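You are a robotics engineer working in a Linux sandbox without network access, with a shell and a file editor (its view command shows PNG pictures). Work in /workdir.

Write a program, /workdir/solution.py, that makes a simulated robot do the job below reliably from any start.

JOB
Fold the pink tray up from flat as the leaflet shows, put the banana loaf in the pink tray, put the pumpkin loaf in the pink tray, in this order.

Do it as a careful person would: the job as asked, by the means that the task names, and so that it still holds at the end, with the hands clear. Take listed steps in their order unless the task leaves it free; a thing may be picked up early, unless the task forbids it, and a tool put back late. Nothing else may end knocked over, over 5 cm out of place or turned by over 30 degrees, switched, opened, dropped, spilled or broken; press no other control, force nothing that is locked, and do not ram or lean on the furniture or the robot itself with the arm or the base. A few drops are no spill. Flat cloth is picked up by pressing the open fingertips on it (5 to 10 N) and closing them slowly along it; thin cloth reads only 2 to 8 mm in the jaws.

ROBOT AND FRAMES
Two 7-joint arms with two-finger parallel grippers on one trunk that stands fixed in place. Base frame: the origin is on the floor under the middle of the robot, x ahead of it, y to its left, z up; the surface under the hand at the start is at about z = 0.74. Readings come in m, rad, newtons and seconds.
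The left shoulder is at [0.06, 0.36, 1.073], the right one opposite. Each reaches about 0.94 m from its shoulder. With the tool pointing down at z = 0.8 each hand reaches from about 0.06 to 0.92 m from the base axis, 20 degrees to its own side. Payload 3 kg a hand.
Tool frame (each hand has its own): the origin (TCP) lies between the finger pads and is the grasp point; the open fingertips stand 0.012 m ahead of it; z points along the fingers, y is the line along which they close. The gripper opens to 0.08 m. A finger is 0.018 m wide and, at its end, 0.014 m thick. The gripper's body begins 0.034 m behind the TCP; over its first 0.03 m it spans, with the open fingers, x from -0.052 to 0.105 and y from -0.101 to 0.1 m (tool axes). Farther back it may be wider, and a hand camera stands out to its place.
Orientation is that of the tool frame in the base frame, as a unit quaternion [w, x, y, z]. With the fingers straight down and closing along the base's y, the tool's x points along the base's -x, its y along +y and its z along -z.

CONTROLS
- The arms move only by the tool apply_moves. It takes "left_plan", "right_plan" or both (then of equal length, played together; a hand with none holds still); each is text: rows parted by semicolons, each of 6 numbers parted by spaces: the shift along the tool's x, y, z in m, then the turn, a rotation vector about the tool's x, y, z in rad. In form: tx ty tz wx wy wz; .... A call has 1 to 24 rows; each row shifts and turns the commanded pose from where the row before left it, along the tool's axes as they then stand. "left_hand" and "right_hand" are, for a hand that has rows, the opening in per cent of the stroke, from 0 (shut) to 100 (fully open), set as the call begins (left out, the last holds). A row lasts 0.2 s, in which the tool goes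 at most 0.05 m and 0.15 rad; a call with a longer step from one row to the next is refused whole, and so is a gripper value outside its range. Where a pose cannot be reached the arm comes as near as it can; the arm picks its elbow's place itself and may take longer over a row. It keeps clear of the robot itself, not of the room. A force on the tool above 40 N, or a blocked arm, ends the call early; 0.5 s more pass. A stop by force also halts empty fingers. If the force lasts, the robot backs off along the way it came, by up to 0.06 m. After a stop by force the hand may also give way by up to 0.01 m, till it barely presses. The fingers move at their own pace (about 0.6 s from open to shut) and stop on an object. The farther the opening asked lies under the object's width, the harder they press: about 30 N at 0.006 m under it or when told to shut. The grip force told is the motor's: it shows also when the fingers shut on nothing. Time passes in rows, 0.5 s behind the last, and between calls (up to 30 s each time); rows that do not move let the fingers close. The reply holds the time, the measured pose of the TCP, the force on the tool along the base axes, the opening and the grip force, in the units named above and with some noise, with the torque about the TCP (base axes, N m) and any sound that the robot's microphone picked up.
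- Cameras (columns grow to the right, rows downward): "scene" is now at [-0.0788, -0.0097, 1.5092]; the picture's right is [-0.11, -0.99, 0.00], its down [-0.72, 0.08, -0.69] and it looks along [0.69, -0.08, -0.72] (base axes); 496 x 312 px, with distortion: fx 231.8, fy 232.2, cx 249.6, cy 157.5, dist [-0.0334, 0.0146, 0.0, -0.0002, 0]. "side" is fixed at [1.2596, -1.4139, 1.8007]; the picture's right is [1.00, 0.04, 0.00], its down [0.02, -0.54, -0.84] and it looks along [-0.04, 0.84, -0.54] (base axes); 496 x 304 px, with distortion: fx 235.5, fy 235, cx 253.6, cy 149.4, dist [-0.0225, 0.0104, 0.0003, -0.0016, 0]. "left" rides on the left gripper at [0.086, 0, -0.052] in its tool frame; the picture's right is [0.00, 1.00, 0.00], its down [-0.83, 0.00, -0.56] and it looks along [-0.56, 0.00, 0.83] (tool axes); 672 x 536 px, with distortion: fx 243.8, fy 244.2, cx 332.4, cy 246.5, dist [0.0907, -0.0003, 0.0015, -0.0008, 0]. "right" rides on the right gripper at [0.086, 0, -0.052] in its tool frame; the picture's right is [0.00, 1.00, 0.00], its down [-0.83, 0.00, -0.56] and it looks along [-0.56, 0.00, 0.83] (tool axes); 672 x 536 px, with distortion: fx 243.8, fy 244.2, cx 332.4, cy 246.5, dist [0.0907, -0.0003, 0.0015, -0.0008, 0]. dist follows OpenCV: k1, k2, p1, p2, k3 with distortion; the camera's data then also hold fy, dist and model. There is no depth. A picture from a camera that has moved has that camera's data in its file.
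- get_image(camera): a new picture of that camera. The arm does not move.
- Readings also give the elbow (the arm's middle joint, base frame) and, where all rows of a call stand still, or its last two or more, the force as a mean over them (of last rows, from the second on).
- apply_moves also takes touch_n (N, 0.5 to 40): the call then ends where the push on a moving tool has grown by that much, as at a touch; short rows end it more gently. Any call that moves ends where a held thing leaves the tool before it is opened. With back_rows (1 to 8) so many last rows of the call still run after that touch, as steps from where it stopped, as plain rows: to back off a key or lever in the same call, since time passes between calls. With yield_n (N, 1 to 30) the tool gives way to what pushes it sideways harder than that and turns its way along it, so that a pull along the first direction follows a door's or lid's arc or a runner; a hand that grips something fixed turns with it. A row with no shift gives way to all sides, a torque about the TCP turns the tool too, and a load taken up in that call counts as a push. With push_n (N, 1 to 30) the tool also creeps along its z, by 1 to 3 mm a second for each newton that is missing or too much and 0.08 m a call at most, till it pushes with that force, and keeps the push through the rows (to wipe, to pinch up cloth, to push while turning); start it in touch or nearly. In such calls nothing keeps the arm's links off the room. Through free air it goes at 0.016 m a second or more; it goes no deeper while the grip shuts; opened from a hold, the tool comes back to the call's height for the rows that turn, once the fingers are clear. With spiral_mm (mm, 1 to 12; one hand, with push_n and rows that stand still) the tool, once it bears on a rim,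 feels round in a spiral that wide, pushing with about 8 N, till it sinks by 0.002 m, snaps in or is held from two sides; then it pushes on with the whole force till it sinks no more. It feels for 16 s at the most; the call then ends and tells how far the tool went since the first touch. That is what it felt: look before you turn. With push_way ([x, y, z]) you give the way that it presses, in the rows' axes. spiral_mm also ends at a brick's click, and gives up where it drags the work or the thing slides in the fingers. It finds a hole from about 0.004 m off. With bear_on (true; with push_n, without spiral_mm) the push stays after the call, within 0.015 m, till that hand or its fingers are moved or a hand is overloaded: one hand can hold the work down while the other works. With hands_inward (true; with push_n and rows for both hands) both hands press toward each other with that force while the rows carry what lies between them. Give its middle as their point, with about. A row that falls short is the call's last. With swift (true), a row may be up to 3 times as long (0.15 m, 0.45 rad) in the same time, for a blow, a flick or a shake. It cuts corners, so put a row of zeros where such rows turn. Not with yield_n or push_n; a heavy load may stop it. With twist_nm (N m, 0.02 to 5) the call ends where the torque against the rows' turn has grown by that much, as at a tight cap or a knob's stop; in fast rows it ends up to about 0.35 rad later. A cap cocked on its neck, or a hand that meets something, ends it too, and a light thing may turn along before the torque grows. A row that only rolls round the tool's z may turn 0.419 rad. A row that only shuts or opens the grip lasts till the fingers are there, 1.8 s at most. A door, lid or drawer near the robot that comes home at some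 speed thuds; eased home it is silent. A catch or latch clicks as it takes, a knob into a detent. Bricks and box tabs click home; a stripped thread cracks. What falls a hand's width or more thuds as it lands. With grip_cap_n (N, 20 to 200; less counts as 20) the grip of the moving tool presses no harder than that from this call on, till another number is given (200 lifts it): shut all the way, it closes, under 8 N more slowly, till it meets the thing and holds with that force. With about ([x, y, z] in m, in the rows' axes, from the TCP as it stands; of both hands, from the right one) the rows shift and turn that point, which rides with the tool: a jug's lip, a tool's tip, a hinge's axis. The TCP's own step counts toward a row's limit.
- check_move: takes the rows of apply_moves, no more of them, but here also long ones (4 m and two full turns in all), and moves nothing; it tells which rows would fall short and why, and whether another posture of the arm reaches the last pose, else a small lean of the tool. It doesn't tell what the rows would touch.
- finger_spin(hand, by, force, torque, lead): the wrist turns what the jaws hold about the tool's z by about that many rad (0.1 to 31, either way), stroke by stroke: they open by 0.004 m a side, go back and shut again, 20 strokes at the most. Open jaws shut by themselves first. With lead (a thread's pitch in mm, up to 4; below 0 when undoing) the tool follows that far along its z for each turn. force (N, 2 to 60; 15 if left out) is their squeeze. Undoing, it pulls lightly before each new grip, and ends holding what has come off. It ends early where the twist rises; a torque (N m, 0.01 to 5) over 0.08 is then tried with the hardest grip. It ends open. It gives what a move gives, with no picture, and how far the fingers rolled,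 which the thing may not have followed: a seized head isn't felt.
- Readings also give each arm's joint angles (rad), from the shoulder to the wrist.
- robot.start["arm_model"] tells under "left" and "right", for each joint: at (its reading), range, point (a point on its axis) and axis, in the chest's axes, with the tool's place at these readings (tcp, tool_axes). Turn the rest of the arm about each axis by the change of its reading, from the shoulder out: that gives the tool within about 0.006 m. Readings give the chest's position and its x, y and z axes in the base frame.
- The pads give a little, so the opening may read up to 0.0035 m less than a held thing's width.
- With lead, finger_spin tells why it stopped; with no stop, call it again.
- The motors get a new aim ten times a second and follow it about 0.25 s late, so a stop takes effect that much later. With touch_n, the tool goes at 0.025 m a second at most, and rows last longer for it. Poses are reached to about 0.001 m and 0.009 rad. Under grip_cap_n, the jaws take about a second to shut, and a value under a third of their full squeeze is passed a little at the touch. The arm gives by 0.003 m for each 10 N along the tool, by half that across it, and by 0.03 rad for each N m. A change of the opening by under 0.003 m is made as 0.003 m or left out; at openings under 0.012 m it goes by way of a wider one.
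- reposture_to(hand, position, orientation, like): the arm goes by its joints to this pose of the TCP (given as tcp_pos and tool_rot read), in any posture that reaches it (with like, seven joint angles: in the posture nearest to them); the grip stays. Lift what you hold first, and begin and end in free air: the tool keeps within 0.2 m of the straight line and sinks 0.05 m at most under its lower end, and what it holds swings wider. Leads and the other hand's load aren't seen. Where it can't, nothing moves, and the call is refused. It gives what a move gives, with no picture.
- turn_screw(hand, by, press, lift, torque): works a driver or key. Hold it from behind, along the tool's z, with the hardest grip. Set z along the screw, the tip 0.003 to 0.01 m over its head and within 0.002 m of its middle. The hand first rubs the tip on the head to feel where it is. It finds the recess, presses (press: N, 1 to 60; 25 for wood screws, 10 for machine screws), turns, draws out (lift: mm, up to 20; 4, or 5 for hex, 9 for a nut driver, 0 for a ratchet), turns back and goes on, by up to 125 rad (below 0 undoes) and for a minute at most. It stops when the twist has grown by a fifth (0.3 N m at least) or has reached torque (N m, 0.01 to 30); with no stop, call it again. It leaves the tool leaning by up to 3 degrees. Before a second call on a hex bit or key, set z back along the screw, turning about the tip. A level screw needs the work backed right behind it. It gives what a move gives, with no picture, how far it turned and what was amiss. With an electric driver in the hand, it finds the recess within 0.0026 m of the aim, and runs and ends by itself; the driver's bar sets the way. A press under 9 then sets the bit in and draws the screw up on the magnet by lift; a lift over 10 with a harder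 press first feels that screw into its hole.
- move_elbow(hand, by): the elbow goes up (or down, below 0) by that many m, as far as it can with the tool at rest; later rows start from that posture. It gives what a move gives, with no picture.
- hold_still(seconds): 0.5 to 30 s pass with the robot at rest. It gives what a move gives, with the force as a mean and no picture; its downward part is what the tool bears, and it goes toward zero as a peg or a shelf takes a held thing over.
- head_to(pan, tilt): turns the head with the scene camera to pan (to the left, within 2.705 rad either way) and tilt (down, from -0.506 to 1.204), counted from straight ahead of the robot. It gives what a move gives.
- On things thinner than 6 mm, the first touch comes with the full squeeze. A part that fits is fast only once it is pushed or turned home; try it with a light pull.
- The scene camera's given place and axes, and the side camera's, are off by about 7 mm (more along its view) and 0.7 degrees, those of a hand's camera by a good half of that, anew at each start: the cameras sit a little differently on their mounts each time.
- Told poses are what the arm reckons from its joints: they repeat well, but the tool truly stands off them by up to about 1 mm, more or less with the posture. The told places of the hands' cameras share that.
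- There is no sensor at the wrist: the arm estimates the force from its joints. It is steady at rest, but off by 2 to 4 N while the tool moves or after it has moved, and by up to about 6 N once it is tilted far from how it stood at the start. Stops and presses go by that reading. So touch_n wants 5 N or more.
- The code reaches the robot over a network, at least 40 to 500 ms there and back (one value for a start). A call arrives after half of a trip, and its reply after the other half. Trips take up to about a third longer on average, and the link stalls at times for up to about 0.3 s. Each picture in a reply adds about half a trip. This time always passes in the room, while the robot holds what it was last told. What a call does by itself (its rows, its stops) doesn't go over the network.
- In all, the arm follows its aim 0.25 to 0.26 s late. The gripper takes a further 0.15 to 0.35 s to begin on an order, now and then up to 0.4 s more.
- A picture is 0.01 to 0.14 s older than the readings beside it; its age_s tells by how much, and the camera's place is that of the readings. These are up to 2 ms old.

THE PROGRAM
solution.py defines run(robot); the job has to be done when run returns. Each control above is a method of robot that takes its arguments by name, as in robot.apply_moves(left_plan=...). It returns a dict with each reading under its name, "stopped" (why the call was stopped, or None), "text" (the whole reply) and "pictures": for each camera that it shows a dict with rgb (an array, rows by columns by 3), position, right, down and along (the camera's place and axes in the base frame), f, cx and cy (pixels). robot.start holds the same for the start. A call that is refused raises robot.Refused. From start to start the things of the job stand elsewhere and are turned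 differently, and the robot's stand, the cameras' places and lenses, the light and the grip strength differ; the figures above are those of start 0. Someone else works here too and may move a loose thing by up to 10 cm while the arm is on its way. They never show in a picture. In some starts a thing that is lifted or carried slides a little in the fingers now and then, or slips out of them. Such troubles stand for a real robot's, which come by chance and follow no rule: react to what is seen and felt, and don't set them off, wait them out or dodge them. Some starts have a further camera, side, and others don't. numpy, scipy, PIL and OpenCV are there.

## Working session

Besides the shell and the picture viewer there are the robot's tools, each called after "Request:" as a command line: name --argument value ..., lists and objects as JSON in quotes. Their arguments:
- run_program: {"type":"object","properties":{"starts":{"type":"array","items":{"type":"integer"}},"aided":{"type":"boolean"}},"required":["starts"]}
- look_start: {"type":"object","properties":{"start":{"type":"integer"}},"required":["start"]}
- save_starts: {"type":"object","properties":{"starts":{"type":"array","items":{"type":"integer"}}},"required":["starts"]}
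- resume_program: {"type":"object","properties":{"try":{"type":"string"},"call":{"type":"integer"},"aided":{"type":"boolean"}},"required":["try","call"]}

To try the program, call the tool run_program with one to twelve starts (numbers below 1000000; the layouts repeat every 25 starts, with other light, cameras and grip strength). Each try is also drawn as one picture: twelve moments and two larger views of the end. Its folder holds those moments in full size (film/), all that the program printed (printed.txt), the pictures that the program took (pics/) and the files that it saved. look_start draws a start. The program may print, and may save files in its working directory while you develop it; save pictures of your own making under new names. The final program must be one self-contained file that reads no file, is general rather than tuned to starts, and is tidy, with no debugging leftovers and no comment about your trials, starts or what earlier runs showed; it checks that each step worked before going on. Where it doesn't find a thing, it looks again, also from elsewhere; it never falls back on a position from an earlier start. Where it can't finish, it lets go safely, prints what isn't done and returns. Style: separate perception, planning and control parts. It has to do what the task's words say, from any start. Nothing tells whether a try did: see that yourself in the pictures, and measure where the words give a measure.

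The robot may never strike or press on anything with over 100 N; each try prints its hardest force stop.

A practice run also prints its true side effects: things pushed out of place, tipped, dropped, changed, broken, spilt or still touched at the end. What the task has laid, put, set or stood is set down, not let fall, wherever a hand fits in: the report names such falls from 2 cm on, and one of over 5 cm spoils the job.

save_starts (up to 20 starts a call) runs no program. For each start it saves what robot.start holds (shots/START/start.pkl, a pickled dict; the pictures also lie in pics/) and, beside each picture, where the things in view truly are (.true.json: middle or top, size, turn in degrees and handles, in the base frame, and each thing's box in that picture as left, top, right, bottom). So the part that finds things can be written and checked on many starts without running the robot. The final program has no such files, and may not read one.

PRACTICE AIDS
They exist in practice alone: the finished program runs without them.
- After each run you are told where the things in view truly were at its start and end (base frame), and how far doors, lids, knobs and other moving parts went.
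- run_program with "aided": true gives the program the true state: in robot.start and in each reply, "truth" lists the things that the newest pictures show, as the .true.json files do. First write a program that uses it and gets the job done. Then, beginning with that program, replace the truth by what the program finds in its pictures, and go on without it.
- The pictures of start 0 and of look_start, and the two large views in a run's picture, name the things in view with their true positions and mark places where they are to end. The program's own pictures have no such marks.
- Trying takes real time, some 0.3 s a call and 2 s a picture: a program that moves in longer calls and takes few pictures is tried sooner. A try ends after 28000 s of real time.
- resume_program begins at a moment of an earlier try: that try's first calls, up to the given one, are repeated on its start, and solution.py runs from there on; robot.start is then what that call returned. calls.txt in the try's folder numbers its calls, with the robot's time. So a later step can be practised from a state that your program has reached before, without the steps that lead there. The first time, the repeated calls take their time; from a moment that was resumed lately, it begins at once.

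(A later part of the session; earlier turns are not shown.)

```bash
cd /workdir; cat src/d_control.py
```

```text
# ======================================================================================
# Control
# ======================================================================================

class Arms:
    """Turns poses into rows for the two arms, checks them and watches the replies."""

    def __init__(self, robot):
        self.robot = robot
        self.reading = robot.start
        self.aim = {hand: self.measured(hand, 180) for hand in SHOULDERS}
        self.way_out = {}       # per hand, a shift that frees it before it may rise
        self.clicks = 0

    def measured(self, hand, near_heading=None):
        near = self.aim[hand].heading if near_heading is None else near_heading
        return Pose.from_reading(self.reading[hand + "_tcp_pos"], self.reading[hand + "_tool_rot"], near)

    def opening(self, hand):
        return self.reading[hand + "_opening"]

    def move(self, paths, step=0.04, turn=7.5, still=0, openings=None, **options):
        """Plays a list of poses for each hand in paths, by at most step and turn a row.

        Returns whether a touch that the options ask for ended it; any other stop is a Setback.
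        """
        rows = self._interpolate(paths, step, turn, still)
        for hand, opening in (openings or {}).items():
            options[hand + "_hand"] = opening / 0.08 * 100
        for first in range(0, len(rows), 24):
            batch = rows[first:first + 24]
            plans = {hand + "_plan": self._plan(hand, batch) for hand in paths}
            if "would fall short" in self.robot.check_move(**plans)["text"]:
                raise Setback("a pose is out of reach")
            reply = self._take(self.robot.apply_moves(**plans, **options))
            self.aim.update(batch[-1])
            if reply["stopped"] or "out of reach" in reply["text"]:
                self.aim = {hand: self.measured(hand) for hand in self.aim}
                reason = reply["stopped"] or "an arm fell short of its pose"
                if "as much as was asked" in reason:
                    return True
                raise (Slip if "held thing" in reason else Setback)(reason)
        return False

    def follow(self, hand, poses, opening=None, **options):
        return self.move({hand: poses}, openings=None if opening is None else {hand: opening}, **options)

    def shift(self, hand, offset, **options):
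        return self.follow(hand, [self.aim[hand].shifted(offset)], **options)

    def feel_along(self, hand, poses, force=10):
        """Follows poses where nothing should be in the way, slowly enough to stop at a touch."""
        if self.follow(hand, poses, step=0.012, touch_n=force):
            raise Setback("something is in the hand's way")

    def travel(self, hand, pose, opening=None, still=0):
        """Goes to a pose in free air, rising first and keeping high until it is over it."""
        now = self.aim[hand]
        height = max(HOVER, pose.tip_height)
        path = [now.shifted(UP * max(0, height - now.tip_height))] if now.tip_height < HOVER - 0.01 else []
        path += [pose.shifted(UP * (height - pose.tip_height)), pose]
        self.follow(hand, path, opening, still=still)

    def set_jaws(self, hand, opening, **options):
        self.follow(hand, [self.aim[hand]], opening, still=3, **options)

    def wait(self, seconds):
        self._take(self.robot.hold_still(seconds=seconds))

    def _take(self, reply):
        self.reading = reply
        self.clicks += str(reply.get("heard", "")).count("click")
        return reply

    def _interpolate(self, paths, step, turn, still):
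        rows, last = [], {hand: self.aim[hand] for hand in paths}
        for poses in zip(*paths.values()):
            goal = dict(zip(paths, poses))
            count = max(max(np.linalg.norm(goal[hand].position - last[hand].position) / step,
                            np.hypot(goal[hand].heading - last[hand].heading,
                                     np.linalg.norm(goal[hand].lean - last[hand].lean)) / turn)
                        for hand in paths)
            count = int(np.ceil(count - 1e-6))
            rows += [{hand: last[hand].toward(goal[hand], (index + 1) / count) for hand in paths}
                     for index in range(count)]
            last = goal
        return rows + [last] * still

    def _plan(self, hand, rows):
        texts, last = [], self.aim[hand]
        for pose in (row[hand] for row in rows):
            shift = last.axes.T @ (pose.position - last.position)
            turn = np.radians(rotation_vector(last.axes.T @ pose.axes))
            texts.append(" ".join("%.6f" % value for value in (*shift, *turn)))
            last = pose
        return "; ".join(texts)


def withdraw(arms):
    """Lets go of the card and takes both hands up, from wherever a step has left them."""
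    for hand in ("right", "left"):
        if arms.measured(hand).tip_height > HOVER - 0.01:
            continue
        if 0.001 < arms.opening(hand) < 0.02:
            arms.set_jaws(hand, 0.03, grip_cap_n=200)
        if hand in arms.way_out:
            arms.shift(hand, arms.way_out.pop(hand), step=0.012)
        arms.shift(hand, UP * (HOVER + 0.02 - arms.aim[hand].tip_height), step=0.02)


def touch_down(arms, hand, pose, opening=0.0, force=5):
    """Comes down over a pose on the card until the fingertips feel it."""
    arms.travel(hand, pose.shifted(UP * max(0.02, HOVER - pose.tip_height)), opening)
    arms.feel_along(hand, [pose.shifted(UP * 0.013)])
    arms.follow(hand, [arms.aim[hand]], still=2)
    for _ in range(3):
        if not arms.follow(hand, [pose.shifted(UP * -0.009)], step=0.002, touch_n=force):
            break
        if arms.aim[hand].position[2] < pose.position[2] + 0.007:
            return
    raise Setback("the card was not felt where it was seen")


def hold_down(arms, hand, pose, opening=0.0):
    touch_down(arms, hand, pose, opening)
    arms.shift(hand, UP * -0.011, step=0.003)


def pinch_wall(arms, hand, pose):
    arms.travel(hand, pose.shifted(UP * 0.06), opening=0.035)
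    arms.feel_along(hand, [pose])
    arms.set_jaws(hand, 0.0)
    if not 0.001 < arms.opening(hand) < 0.006:
        raise Setback("the wall is not in the jaws")


def let_go(arms, hand):
    arms.set_jaws(hand, 0.03)
    arms.shift(hand, UP * 0.07, step=0.025)


def drag_blank(arms, frame, place):
    """Slides the blank under one fingertip's corner."""
    touch_down(arms, "left", Frame(*frame.xy, 0).pose([0, 0, CARD], 180, (8, -10, 0)))
    arms.shift("left", UP * -0.003, step=0.002)
    arms.shift("left", place.origin - frame.origin, step=0.006)
    arms.shift("left", UP * HOVER, step=0.025)


def swivel_blank(arms, frame, place):
    """Turns the blank under a fingertip of each hand."""
    paths = swivel_paths(frame, place)
    for hand, path in paths.items():
        touch_down(arms, hand, path[0])
    for hand, path in paths.items():
        depth = arms.aim[hand].position[2] - path[0].position[2] - 0.0045
        paths[hand] = [pose.shifted(UP * depth) for pose in path]
    arms.move(paths, step=0.005)
    arms.move({hand: [arms.aim[hand].shifted(UP * HOVER)] for hand in paths}, step=0.025)


def carry_tray(arms, path):
    """Slides and turns the tray by one of its walls."""
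    pinch_wall(arms, "left", path[0])
    arms.follow("left", [pose.shifted(UP * 0.001) for pose in path] + path[-1:], step=0.012, turn=6)
    let_go(arms, "left")


def lift_wall(arms, frame):
    """The left hand holds the floor down while the right one lifts the end wall from below."""
    under, stroke, back = scoop_paths(frame)
    hold_down(arms, "left", frame.pose([0.02, 0.05, CARD], 180, (-20, 6, 0), (0, FINGER_THICKNESS, TIP)))
    arms.travel("right", under[0], SCOOP_OPENING)
    arms.way_out["right"] = frame.axes @ [-0.06, 0, 0]
    arms.feel_along("right", under[1:])
    arms.follow("right", stroke, step=0.008, turn=5)
    arms.follow("right", back, step=0.012)
    del arms.way_out["right"]
    arms.move({"left": [arms.aim["left"].shifted([0, 0.02, 0.1])],
               "right": [frame.pose([-0.1, -0.2, 0.14], 270)]})


def crease_wall(arms, frame, top):
    """The right hand holds a flap down while the left one overbends the wall so that it stays up."""
    behind, stroke, back = crease_paths(frame, top)
    arms.travel("left", behind[0], opening=0.0)
    hold_down(arms, "right", frame.pose([0, -0.174, CARD], 270, (-10, 0, 0)), opening=0.08)
    arms.feel_along("left", behind[1:])
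    arms.follow("left", stroke, step=0.007)
    arms.wait(5)
    arms.follow("left", back, step=0.01)
    arms.move({hand: [arms.aim[hand].shifted(UP * rise)] for hand, rise in (("left", 0.06), ("right", 0.1))},
              step=0.025)


def tuck_ear(arms, frame, sign, wall_angle, top):
    """One hand pinches the front wall while the other overbends its ear (sign 1: left) inward."""
    worker, holder = ("left", "right") if sign > 0 else ("right", "left")
    behind, stroke, back = ear_paths(frame, sign, wall_angle, top)
    arms.travel(worker, frame.pose([-0.1, sign * 0.2, 0.13], 180 - 90 * sign, (-20 * sign, 0, 0)), 0.0)
    pinch_wall(arms, holder, wall_grip(frame, 180, 180 + 90 * sign, wall_angle, sign * 0.05, sign * 20))
    arms.follow(worker, behind[:1])
    arms.feel_along(worker, behind[1:])
    arms.follow(worker, stroke, step=0.011)
    arms.follow(worker, back, step=0.015)
    let_go(arms, holder)


def roll_flap(arms, frame):
    """The left hand pinches an end wall while the right one rolls the front flap over the ears."""
    under, lift, back = flap_lift_paths(frame)
    behind, roll = flap_roll_paths(frame)
    pinch_wall(arms, "left", wall_grip(frame, 90, 0, 87, along=-0.046, tilt=-20, radius=0.039))
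    arms.travel("right", under[0], FLAP_OPENING)
    arms.way_out["right"] = frame.axes @ [-0.04, 0, 0]
    arms.feel_along("right", under[1:])
    arms.follow("right", lift, step=0.012)
    arms.follow("right", back + behind, step=0.025)
    del arms.way_out["right"]
    arms.follow("right", roll, step=0.009, turn=4)
    let_go(arms, "left")
    arms.follow("left", [frame.pose([0.05, 0.25, 0.16], 40)])
    arms.follow("right", [latch_pose(frame)], step=0.005)


def latch_flap(arms, frame):
    """From astride the rolled flap: squeezes it, draws its tabs into the slots and presses it home.

    Returns whether the tabs were heard to click.
    """
    clicks = arms.clicks
    arms.set_jaws("right", 0.0)
    if not 0.005 < arms.opening("right") < 0.016:
        raise Setback("the double wall is not in the jaws")
    squeezed = frame.pose([0.0033 - FLAP_HINGE, FLAP_GRIP_Y, 0.016], 270)
    arms.follow("right", [squeezed], 0.0, step=0.003, still=2, grip_cap_n=20)
    arms.shift("right", UP * -0.012, step=0.001, still=5)
    arms.shift("right", UP * 0.008, step=0.002)
    arms.set_jaws("right", 0.03, grip_cap_n=200)
    arms.shift("right", UP * 0.075, step=0.025)
    touch_down(arms, "right", frame.pose([0.003 - FLAP_HINGE, 0, TRAY_HEIGHT], 270), force=6)
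    arms.shift("right", UP * -0.014, step=0.002, still=4)
    arms.shift("right", UP * 0.07, step=0.025)
    return arms.clicks > clicks


LOAF_OPEN = 0.069
LOAF_HOLD = 0.049           # a squeeze of a few newtons, which leaves no dent
LOAF_RELEASE = 0.056


def feels_loaf(arms):
    return arms.reading["right_finger_force"] > 0.8


def close_on_loaf(arms):
    """Closes the jaws in small steps until they press lightly."""
    for opening in LOAF_HOLD - 0.0035 * np.arange(3):
        with suppress(Slip):        # the robot may take so soft a hold for a lost one
            arms.set_jaws("right", opening)
        arms.wait(0.6)
        if feels_loaf(arms):
            return
    arms.set_jaws("right", LOAF_OPEN)
    raise Setback("the jaws found no loaf")


def set_down(arms, pose):
    """Lowers the held loaf until the hand is at the pose or the loaf rests, opens just enough and rises."""
    for slack in (0.005, 0.005, 0.014):
        with suppress(Slip):
            arms.follow("right", [pose], step=0.005, touch_n=7)
        if arms.aim["right"].tip_height < pose.tip_height + slack:
            arms.set_jaws("right", max(arms.opening("right") + 0.007, LOAF_RELEASE))
            arms.shift("right", UP * (HOVER - pose.tip_height), step=0.008)
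            return
        arms.shift("right", UP * 0.002, still=2)
    raise Setback("the loaf does not go down")


def nudge_loaf(arms, frame, loaf):
    """Pushes the first loaf against an end wall, so that the fingers fit in with the second."""
    beside, push, back = nudge_path(frame, loaf)
    arms.travel("right", beside[0], opening=0.0, still=2)
    arms.feel_along("right", beside[1:], force=7)
    arms.follow("right", push, step=0.003, touch_n=7)
    arms.follow("right", back, step=0.012)


def straddle_flap(arms, frame):
    """Brings the open right hand down astride a flap that is rolled but not latched."""
    arms.travel("right", latch_pose(frame).shifted(UP * 0.07), FLAP_OPENING)
    arms.feel_along("right", [latch_pose(frame)])
```

```bash
cd /workdir; cat src/e_job.py src/z_dev.py; cat tools/build.sh tools/ed.py tools/resume.py
```

```text
# ======================================================================================
# The job
# ======================================================================================

SURVEY_HEADINGS = {"left": (180, 90, 250), "right": (270, 180)}
BLANK_LOOKOUTS = ((0.66, 0.16), (0.76, 0.2), (0.68, -0.02), (0.66, 0.36))
TRAY_LOOKOUTS = ((0, 0, 0), (0, 0, 0.05), (0.08, 0, 0.02), (0, 50, 0.05), (0, 0, 0.1), (0, 0, 0))    # ahead, turn, rise
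LOAF_LOOKOUTS = ((0.68, -0.24), (0.8, -0.24), (0.66, -0.05), (0.6, -0.42))


class GiveUp(Exception):
    """The job cannot be finished."""


class Job:
    """Looks, takes the next step, and looks again."""

    def __init__(self, robot):
        self.arms = Arms(robot)
        self.eyes = Eyes(robot)
        self.tries = Counter()
        self.edge = None
        self.tray = None
        self.worked = set()     # sides that were folded since the last look
        self.latched = set()
        self.loaves = {}        # by name, where each last lay
        self.held = None        # name of the loaf in the right hand
        self.loaded = []        # names of the loaves in the tray
        self.berth = None       # for the held loaf: the front side, and the offset across the tray

    def attempt(self, name, limit, action, *arguments):
        """Runs one try of a step; after a setback the hands withdraw. Returns whether it ran through."""
        self.tries[name] += 1
        if self.tries[name] > limit:
            raise GiveUp("%s did not succeed in %d tries" % (name, limit))
        try:
            action(*arguments)
            return True
        except Setback as setback:
            print("%s: %s" % (name, setback))
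            withdraw(self.arms)
            return False

    def rest(self, hand):
        self.arms.travel(hand, rest_pose(hand))

    # ---- looking

    def view(self, hand, target, heading=180, height=0.23):
        self.rest("right" if hand == "left" else "left")
        self.arms.travel(hand, view_pose(hand, target, heading, height), still=2)
        return self.eyes.view(hand)

    def survey(self):
        """Finds the blank, calibrates both cameras on it, and finds the table's edge and the loaves."""
        blanks = (find_blank(self.view("left", target, height=0.28)) for target in BLANK_LOOKOUTS)
        self.tray = next((blank for blank in blanks if blank is not None), None)
        if self.tray is None:
            raise Setback("the blank is not in sight")
        sideways = []
        for hand, headings in SURVEY_HEADINGS.items():
            views = [self.view(hand, self.tray.frame.xy - [0.045 * (heading != 180), 0], heading)
                     for heading in headings]
            mount, self.tray, misfit = calibrate(views, self.tray)
            if misfit > TRAY_MISFIT:
                raise Setback("the views of the blank disagree")
            self.eyes.mounts[hand] = mount
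            sideways += [view for view, heading in zip(views, headings) if heading != 180]
        self.edge = find_edge(sideways)
        if self.edge is None:
            raise Setback("the table's edge is not in sight")
        self.look_for_loaves(LOAVES)

    def look_for_loaves(self, names):
        """Looks where the loaves were last seen, then elsewhere, until those named are found."""
        known = [self.loaves[name].frame.xy for name in names if name in self.loaves]
        missing = set(names)
        for heading, height in ((180, 0.22), (250, 0.26)):
            for target in [*known, *LOAF_LOOKOUTS]:
                view = self.view("right", np.asarray(target) - [0.05 * (heading != 180), 0], heading, height)
                found = find_loaves(view)
                self.loaves.update(found)
                missing -= set(found)
                if not missing:
                    return
        raise Setback("the %s loaf is not in sight" % " and the ".join(sorted(missing)))

    def look_at_tray(self, hand="left", height=0.23):
        """Measures the tray from over it; where it has moved or is unclear, looks again."""
        for ahead, turn, rise in TRAY_LOOKOUTS:
            aimed_at = self.tray.frame
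            heading = 180 + turn * (1 if hand == "right" else -1)
            view = self.view(hand, aimed_at.xy + [ahead, 0], heading, height + rise)
            if hand == "right" and self.held is None:
                self.loaves.update(find_loaves(view))
            if self.make_out_tray(view) and self.tray.frame.distance(aimed_at) < 0.04:
                self.worked.clear()
                self.latched = {side for side in self.latched if is_rolled(self.tray, side)}
                return
        raise Setback("the tray cannot be made out")

    def make_out_tray(self, view):
        for loaf in self.lying():
            view.ignore(loaf)
        if self.held is not None:
            view.ignore(loaf_in_grip(self.arms.measured("right")))
        if self.is_folded():
            view.ignore_crust()
        tray = track_tray(view, self.tray, self.worked)
        self.tray = tray or self.tray
        return tray is not None

    def look_in_hand(self):
        """Returns the right camera's view and how far the held loaf has slid, as (along, up)."""
        self.arms.follow("right", [self.arms.aim["right"]], still=2)
        view, planned = self.eyes.view("right"), loaf_in_grip(self.arms.measured("right"))
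        for loaf in self.lying():
            view.ignore(loaf)
        hanging = track_loaf(view, planned, IN_THE_JAWS, SQUEEZED_SHAPE)
        if hanging is None and not feels_loaf(self.arms):
            self.held = None
            raise Setback("the loaf is not in the fingers")
        hanging = hanging or planned
        return view, (planned.frame.from_base(hanging.frame.origin)[0], hanging.base - planned.base)

    def lying(self):
        return [loaf for name, loaf in self.loaves.items() if name != self.held]

    def contents(self):
        return [self.loaves[name] for name in self.loaded]

    def is_folded(self):
        return len(self.latched) == len(FLAP_SIDES)

    # ---- folding

    def fold_tray(self):
        while True:
            self.look_at_tray()
            step = next_step(self.tray, self.latched)
            if step is None:
                return
            name = "%s %d.%d" % step
            place = work_place(self.edge, self.loaves.values())
            needs_overhang = step.kind in ("lift wall", "roll flap")
            if is_placed(self.tray.facing(step.side), place, 1 if needs_overhang else 2.5):
                self.attempt(name, 4, self.fold, step, self.tries[name])
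            else:
                self.attempt("placing the tray to " + name, 8, self.place_tray, step.side, place)

    def place_tray(self, side, place):
        """Brings the tray to the place with that side toward the robot."""
        frame = self.tray.facing(side)
        if self.tray.folds[END_SIDES, 0].max() >= 60:
            carry_tray(self.arms, carry_path(self.tray, side, place, self.contents()))
        elif abs(frame.yaw - place.yaw) > 3 and frame.distance(place) < 0.05:
            swivel_blank(self.arms, frame, place)
        else:
            drag_blank(self.arms, frame, place)
            place = Frame(*place.xy, frame.yaw)
        self.tray = Tray(Frame(*place.xy, wrap(place.yaw - 90 * side - 180)), self.tray.folds)

    def fold(self, step, earlier_tries):
        arms, frame = self.arms, self.tray.facing(step.side)
        self.worked.add(step.side)
        if step.kind == "lift wall":
            lift_wall(arms, frame)
        elif step.kind == "crease wall":
            crease_wall(arms, frame, WALL_OVERBEND + 3 * earlier_tries)
        elif step.kind == "tuck ear":
            sign = 1 if step.fold == 1 else -1
            tuck_ear(arms, frame, sign, self.tray.folds[step.side, 0], EAR_OVERBEND + 3 * earlier_tries)
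        else:
            if step.kind == "roll flap":
                roll_flap(arms, frame)
            else:
                self.rest("left")
                straddle_flap(arms, frame)
            self.tray = after_latching(self.tray, step.side)
            if latch_flap(arms, frame):
                self.latched.add(step.side)
                self.worked.clear()

    # ---- loading

    def load_tray(self):
        while True:
            if self.held is None:
                self.take_stock()
            waiting = [name for name in LOAVES if name not in self.loaded]
            if not waiting:
                return
            side, outside = front_flap(self.tray), [self.loaves[name] for name in waiting]
            frame = self.tray.facing(side)
            if self.held is not None:
                self.attempt("setting the %s loaf down" % self.held, 6, self.deliver)
            elif not suits_loading(frame, self.edge, outside) and self.tries["moving the tray"] < 4:
                self.attempt("moving the tray", 4, self.place_tray, side, loading_place(self.edge, outside))
            elif self.loaded and room_beside(frame, self.contents()[0])[1] < 0.013:
                self.attempt("making room", 4, nudge_loaf, self.arms, frame, self.contents()[0])
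            else:
                self.berth = side, free_berth(frame, self.contents())
                self.attempt("picking the %s loaf up" % waiting[0], 8, self.fetch, waiting[0])

    def take_stock(self):
        self.look_for_loaves(LOAVES)
        self.look_at_tray("right", 0.18)
        self.loaded = [name for name in LOAVES if lies_in_tray(self.loaves[name], self.tray)]

    def fetch(self, name):
        """Comes down on a loaf in stages, checking at each that it still lies there, and lifts it."""
        arms = self.arms
        arms.travel("right", loaf_grip(self.loaves[name], 0.1), LOAF_OPEN, still=2)
        self.loaves.update(find_loaves(self.eyes.view("right")))
        arms.travel("right", loaf_grip(self.loaves[name], 0.036), still=2)
        loaf = track_loaf(self.eyes.view("right"), self.loaves[name], ANYWHERE)
        if loaf is None:
            raise Setback("the loaf has moved")
        self.loaves[name] = loaf
        arms.follow("right", [loaf_grip(loaf, 0.032)])
        arms.feel_along("right", [loaf_grip(loaf)], force=7)
        self.held = name
        close_on_loaf(arms)
        with suppress(Slip):
            arms.shift("right", UP * 0.014, step=0.004)
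        _, (_, sag) = self.look_in_hand()
        if sag < -0.008 or not feels_loaf(arms):
            self.put_back()
            raise Setback("the loaf is not held well")

    def deliver(self):
        """Carries the held loaf over its berth, makes sure of loaf and tray, and sets it down."""
        arms, (side, across) = self.arms, self.berth
        _, (along, sag) = self.look_in_hand()
        for _ in range(4):
            place = Loaf(self.tray.facing(side).moved(0, across), CARD)
            over = loaf_grip(place, LOAF_CARRY - CARD + abs(sag))
            arms.shift("right", UP * max(0, over.tip_height - arms.aim["right"].tip_height), step=0.012)
            arms.follow("right", [over], step=0.015, turn=5)
            view, (along, sag) = self.look_in_hand()
            if not self.make_out_tray(view):
                self.look_at_tray("right", 0.16)
            elif self.tray.facing(side).moved(0, across).distance(place.frame) < 0.006:
                place = Loaf(self.tray.facing(side).moved(0, across), CARD)
                shift = -along * over.axes[:, 0]
                arms.follow("right", [loaf_grip(place, LOAF_CARRY - CARD + abs(sag)).shifted(shift)], step=0.005)
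                set_down(arms, loaf_grip(place).shifted(shift))
                self.loaves[self.held], self.held = place, None
                return
        raise Setback("the tray does not stay under the hand")

    def put_back(self):
        """Sets the held loaf down where it lay."""
        pose = loaf_grip(self.loaves[self.held])
        if np.linalg.norm(self.arms.aim["right"].position - pose.position) > 0.03:
            self.arms.travel("right", pose.shifted(UP * LOAF_CARRY))
        set_down(self.arms, pose)
        self.held = None

    # ---- ending

    def stop_safely(self):
        """Puts a held loaf back and takes the hands clear."""
        try:
            if self.held is not None:
                self.put_back()
            withdraw(self.arms)
        except Setback as setback:
            print("While letting go: %s" % setback)

    def unfinished(self):
        return (["folding the tray"] * (not self.is_folded())
                + ["putting the %s loaf in the tray" % name for name in LOAVES if name not in self.loaded])


def run(robot):
    job = Job(robot)
    try:
        for name, stage in (("surveying", job.survey), ("folding", job.fold_tray), ("loading", job.load_tray)):
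            while not job.attempt(name, 4, stage):
                pass
        job.rest("right")
    except (GiveUp, Setback, robot.Refused) as reason:
        print("Stopping: %s." % reason)
        job.stop_safely()
    unfinished = job.unfinished()
    print("Not done: %s." % ", ".join(unfinished) if unfinished else "The tray is folded and both loaves lie in it.")


# ---------------------------------------------------------------- development only
import pickle, time, builtins
np.set_printoptions(precision=4, suppress=True, linewidth=200)
DEV = dict(T={}, n=0, views=[], job=None, log=open('log.txt', 'w', buffering=1), notes=0)
def log(*a): builtins.print(*a, file=DEV['log'])
def print(*a):
    log('>>', *a); DEV['notes'] += 1
    if DEV['notes'] < 9 or str(a[0]).startswith(('END', 'Not done', 'The tray', 'Stopping')): builtins.print('#%d' % DEV['n'], *[str(x)[:130] for x in a])

def true_tray(near=None):
    T = DEV['T']
    if 'pink tray' not in T: return None
    t = T['pink tray']; yaw = t['yaw'] - 90
    ref = 0 if near is None else near.frame.yaw
    F = Frame(t['centre'][0], t['centre'][1], ref + wrap(yaw - ref, 180))
    folds = np.zeros((4, 3))
    for n, x in T.items():
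        if 'pivot' not in x or 'local' not in x: continue
        p = x['local'] * (1 if abs(wrap(F.yaw - yaw)) < 90 else -1)
        if n.endswith('ear'):
            side = 0 if p[0] > 0 else 2
            folds[side, 2 if p[0] * p[1] > 0 else 1] = x['now']
        elif 'outer' in n or 'top' in n or 'inner' in n:
            folds[1 if p[1] > 0 else 3, 0 if 'outer' in n else 1 if 'top' in n else 2] = x['now']
        else: folds[0 if p[0] > 0 else 2, 0] = x['now']
    return Tray(F, folds)

def show(tray):
    if tray is None: return 'None'
    return '(%.4f %.4f %.1f) ' % (*tray.frame.xy, tray.frame.yaw) + '|'.join(' '.join('%.0f' % a for a in r) for r in tray.folds)

class Spy:
    def __init__(s, robot):
        s.r = robot; s.start = robot.start; s.last = robot.start; s.Refused = robot.Refused; s.note(robot.start)
    def note(s, rep):
        t = rep.get('truth')
        if t is not None:
            if isinstance(t, dict): t = t.get('things', [])
            for x in t: DEV['T'][x['name']] = x
            tr = DEV['T'].get('pink tray')
            for x in t:
                if 'pivot' in x and tr is not None: x['local'] = Frame(tr['centre'][0], tr['centre'][1], tr['yaw'] - 90).from_base(x['pivot'])
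        if 'time_s' in rep and 'left_tcp_pos' in rep:
            s.last = rep
            for l in rep['text'].split('\n'):
                if not l.startswith(('time_s', 'left_', 'right_', 'chest', 'head pan', 'left joints allow', 'right joints allow', 'stopped in row', 'stops so far')) and 'as much as was asked' not in l:
                    log('   NOTE #%d' % DEV['n'], l[:200])
    def __getattr__(s, name):
        f = getattr(s.r, name)
        def call(**kw):
            rep = f(**kw); DEV['n'] += 1; s.note(rep)
            if name == 'check_move' and 'would fall short' in rep['text']: log('   CHECK #%d' % DEV['n'], rep['text'][:420].replace('\n', ' '))
            job = DEV['job']
            if name in ('apply_moves', 'hold_still') and job.held:
                log('      held #%d tip %.4f op %.4f ff %.1f F %s %s' % (DEV['n'], rep['right_tcp_pos'][2] - 0.752, rep['right_opening'], rep['right_finger_force'], rep['right_force'], (rep['stopped'] or '')[:60]))
            if name == 'get_image':
                h = kw['camera']; pack = lambda t: None if t is None else (*t.frame.xy, t.frame.yaw, t.folds.copy())
                DEV['views'].append(dict(n=DEV['n'], hand=h, true=pack(true_tray(job.tray)), expected=pack(job.tray), T=dict(DEV['T']), latched=set(job.latched), worked=set(job.worked),
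                                         mount=job.eyes.mounts[h].copy(), held=job.held, loaves={k: (*l.frame.xy, l.frame.yaw, l.base) for k, l in job.loaves.items()},
                                         tcp=s.last[h + '_tcp_pos'], rot=s.last[h + '_tool_rot'], opening=s.last[h + '_opening']))
                pickle.dump(DEV['views'], open('views.pkl', 'wb'))
            return rep
        return call

def loafs(): return ' '.join('%s(%.3f %.3f %.3f y%.0f t%.0f)' % (n[0], *t['centre'], t['yaw'], t['tilt']) for n in LOAVES for t in [DEV['T'].get(n + ' loaf')] if t)
def seen_loaf(l): return 'None' if l is None else '(%.3f %.3f %.3f y%.0f)' % (*l.frame.xy, l.base + 0.763, l.frame.yaw)
_init, _attempt, _run, _track, _find, _trackl, _cal, _edge = Job.__init__, Job.attempt, run, track_tray, find_loaves, track_loaf, calibrate, find_edge
def init(s, robot): DEV['job'] = s; _init(s, robot)
def attempt(s, name, *a):
    n = DEV['n']; r = _attempt(s, name, *a); L = s.arms.reading
    log('#%d-%d t=%.0f %s%s' % (n, DEV['n'], L['time_s'], name, '' if r else ' FAILED'))
    if not r: log('    joints', np.round(L['left_joint angles'], 1), np.round(L['right_joint angles'], 1))
    return r
def track_tray(view, expected, worked=()):
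    r = _track(view, expected, worked); t = true_tray(r or expected)
    e = '' if r is None or t is None else 'err %s fold %.0f' % (np.round([*(r.frame.xy - t.frame.xy) * 1e3, wrap(r.frame.yaw - t.frame.yaw)], 1), np.abs(r.folds - t.folds).max())
    log('   see #%d %s m%.2f %s' % (DEV['n'], show(r), tray_misfit(view, view.pinkness(), r or expected), e))
    if t is not None and (r is None or np.abs(r.folds - t.folds).max() > 7): log('      true', show(t))
    return r
def find_loaves(view):
    r = _find(view); log('   loaves #%d' % DEV['n'], ' '.join(k[0] + seen_loaf(l) for k, l in r.items()), ' true', loafs()); return r
def track_loaf(view, *a):
    r = _trackl(view, *a); log('   loaf #%d' % DEV['n'], seen_loaf(r), ' true', loafs()); return r
def calibrate(views, tray):
    r = _cal(views, tray); log('   cal', r[0], show(r[1])[:24], 'm%.2f' % r[2], 'true', show(true_tray(r[1]))[:24]); return r
def find_edge(views):
    r = _edge(views); log('   edge', r and (r.xy, r.yaw)); return r
Job.__init__, Job.attempt = init, attempt
def run(robot):
    t = time.time(); _run(Spy(robot)); print('END real %.0f' % (time.time() - t))
#!/bin/bash
# stub | dev | final
cd /workdir/src
case $1 in
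 stub) cat a_geometry.py c_planning.py d_control.py e_job.py y_stub.py z_dev.py $2 > ../solution.py;;
 dev) cat a_geometry.py b_perception.py c_planning.py d_control.py e_job.py z_dev.py $2 > ../solution.py;;
 final) cat a_geometry.py b_perception.py c_planning.py d_control.py e_job.py > ../solution.py;;
esac
python3 -m py_compile ../solution.py && wc -l ../solution.py
def sub(f,a,b):
    f='/workdir/src/'+f; s=open(f).read(); assert s.count(a)==1,(f,a,s.count(a)); open(f,'w').write(s.replace(a,b))
def between(f,a,b,new):
    f='/workdir/src/'+f; s=open(f).read(); assert s.count(a)==1,(f,a,s.count(a)); i=s.index(a); j=len(s) if b is None else s.index(b,i+1); open(f,'w').write(s[:i]+new+s[j:])
"""resume.py RUN N [probe.py]: builds solution.py that goes on from picture call N of RUN"""
import sys,pickle,re,subprocess,numpy as np
run,n=sys.argv[1],int(sys.argv[2]); d='/workdir/runs/'+run
V=pickle.load(open(d+'/views.pkl','rb')); v=[v for v in V if v['n']<=n][-1]
mounts={w['hand']:w['mount'].tolist() for w in V}
L=open(d+'/log.txt').read(); m=re.search(r'edge \(array\(\[(.*?),(.*?)\]\), (\S+?)\)',L)
e=v['expected']; loaves=v['loaves']
s='''

def restore(job):
    job.eyes.mounts = {h: np.array(m) for h, m in %r.items()}
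    job.edge = Frame(%s, %s, %s)
    job.tray = Tray(Frame(%r, %r, %r), %r)
    job.latched, job.worked = %r, %r
    job.loaves = {k: Loaf(Frame(*l[:3]), l[3]) for k, l in %r.items()}
    DEV['n'] = %d
Job.survey = restore
'''%(mounts,m[1],m[2],m[3],float(e[0]),float(e[1]),float(e[2]),e[3].round(1).tolist(),set(v['latched']),set(v['worked']),{k:[float(x) for x in l] for k,l in loaves.items()},n)
if len(sys.argv)>3: s+=open(sys.argv[3]).read()
open('/workdir/tmp/extra.py','w').write(s); subprocess.run(['/workdir/tools/build.sh','dev','/workdir/tmp/extra.py'])
```

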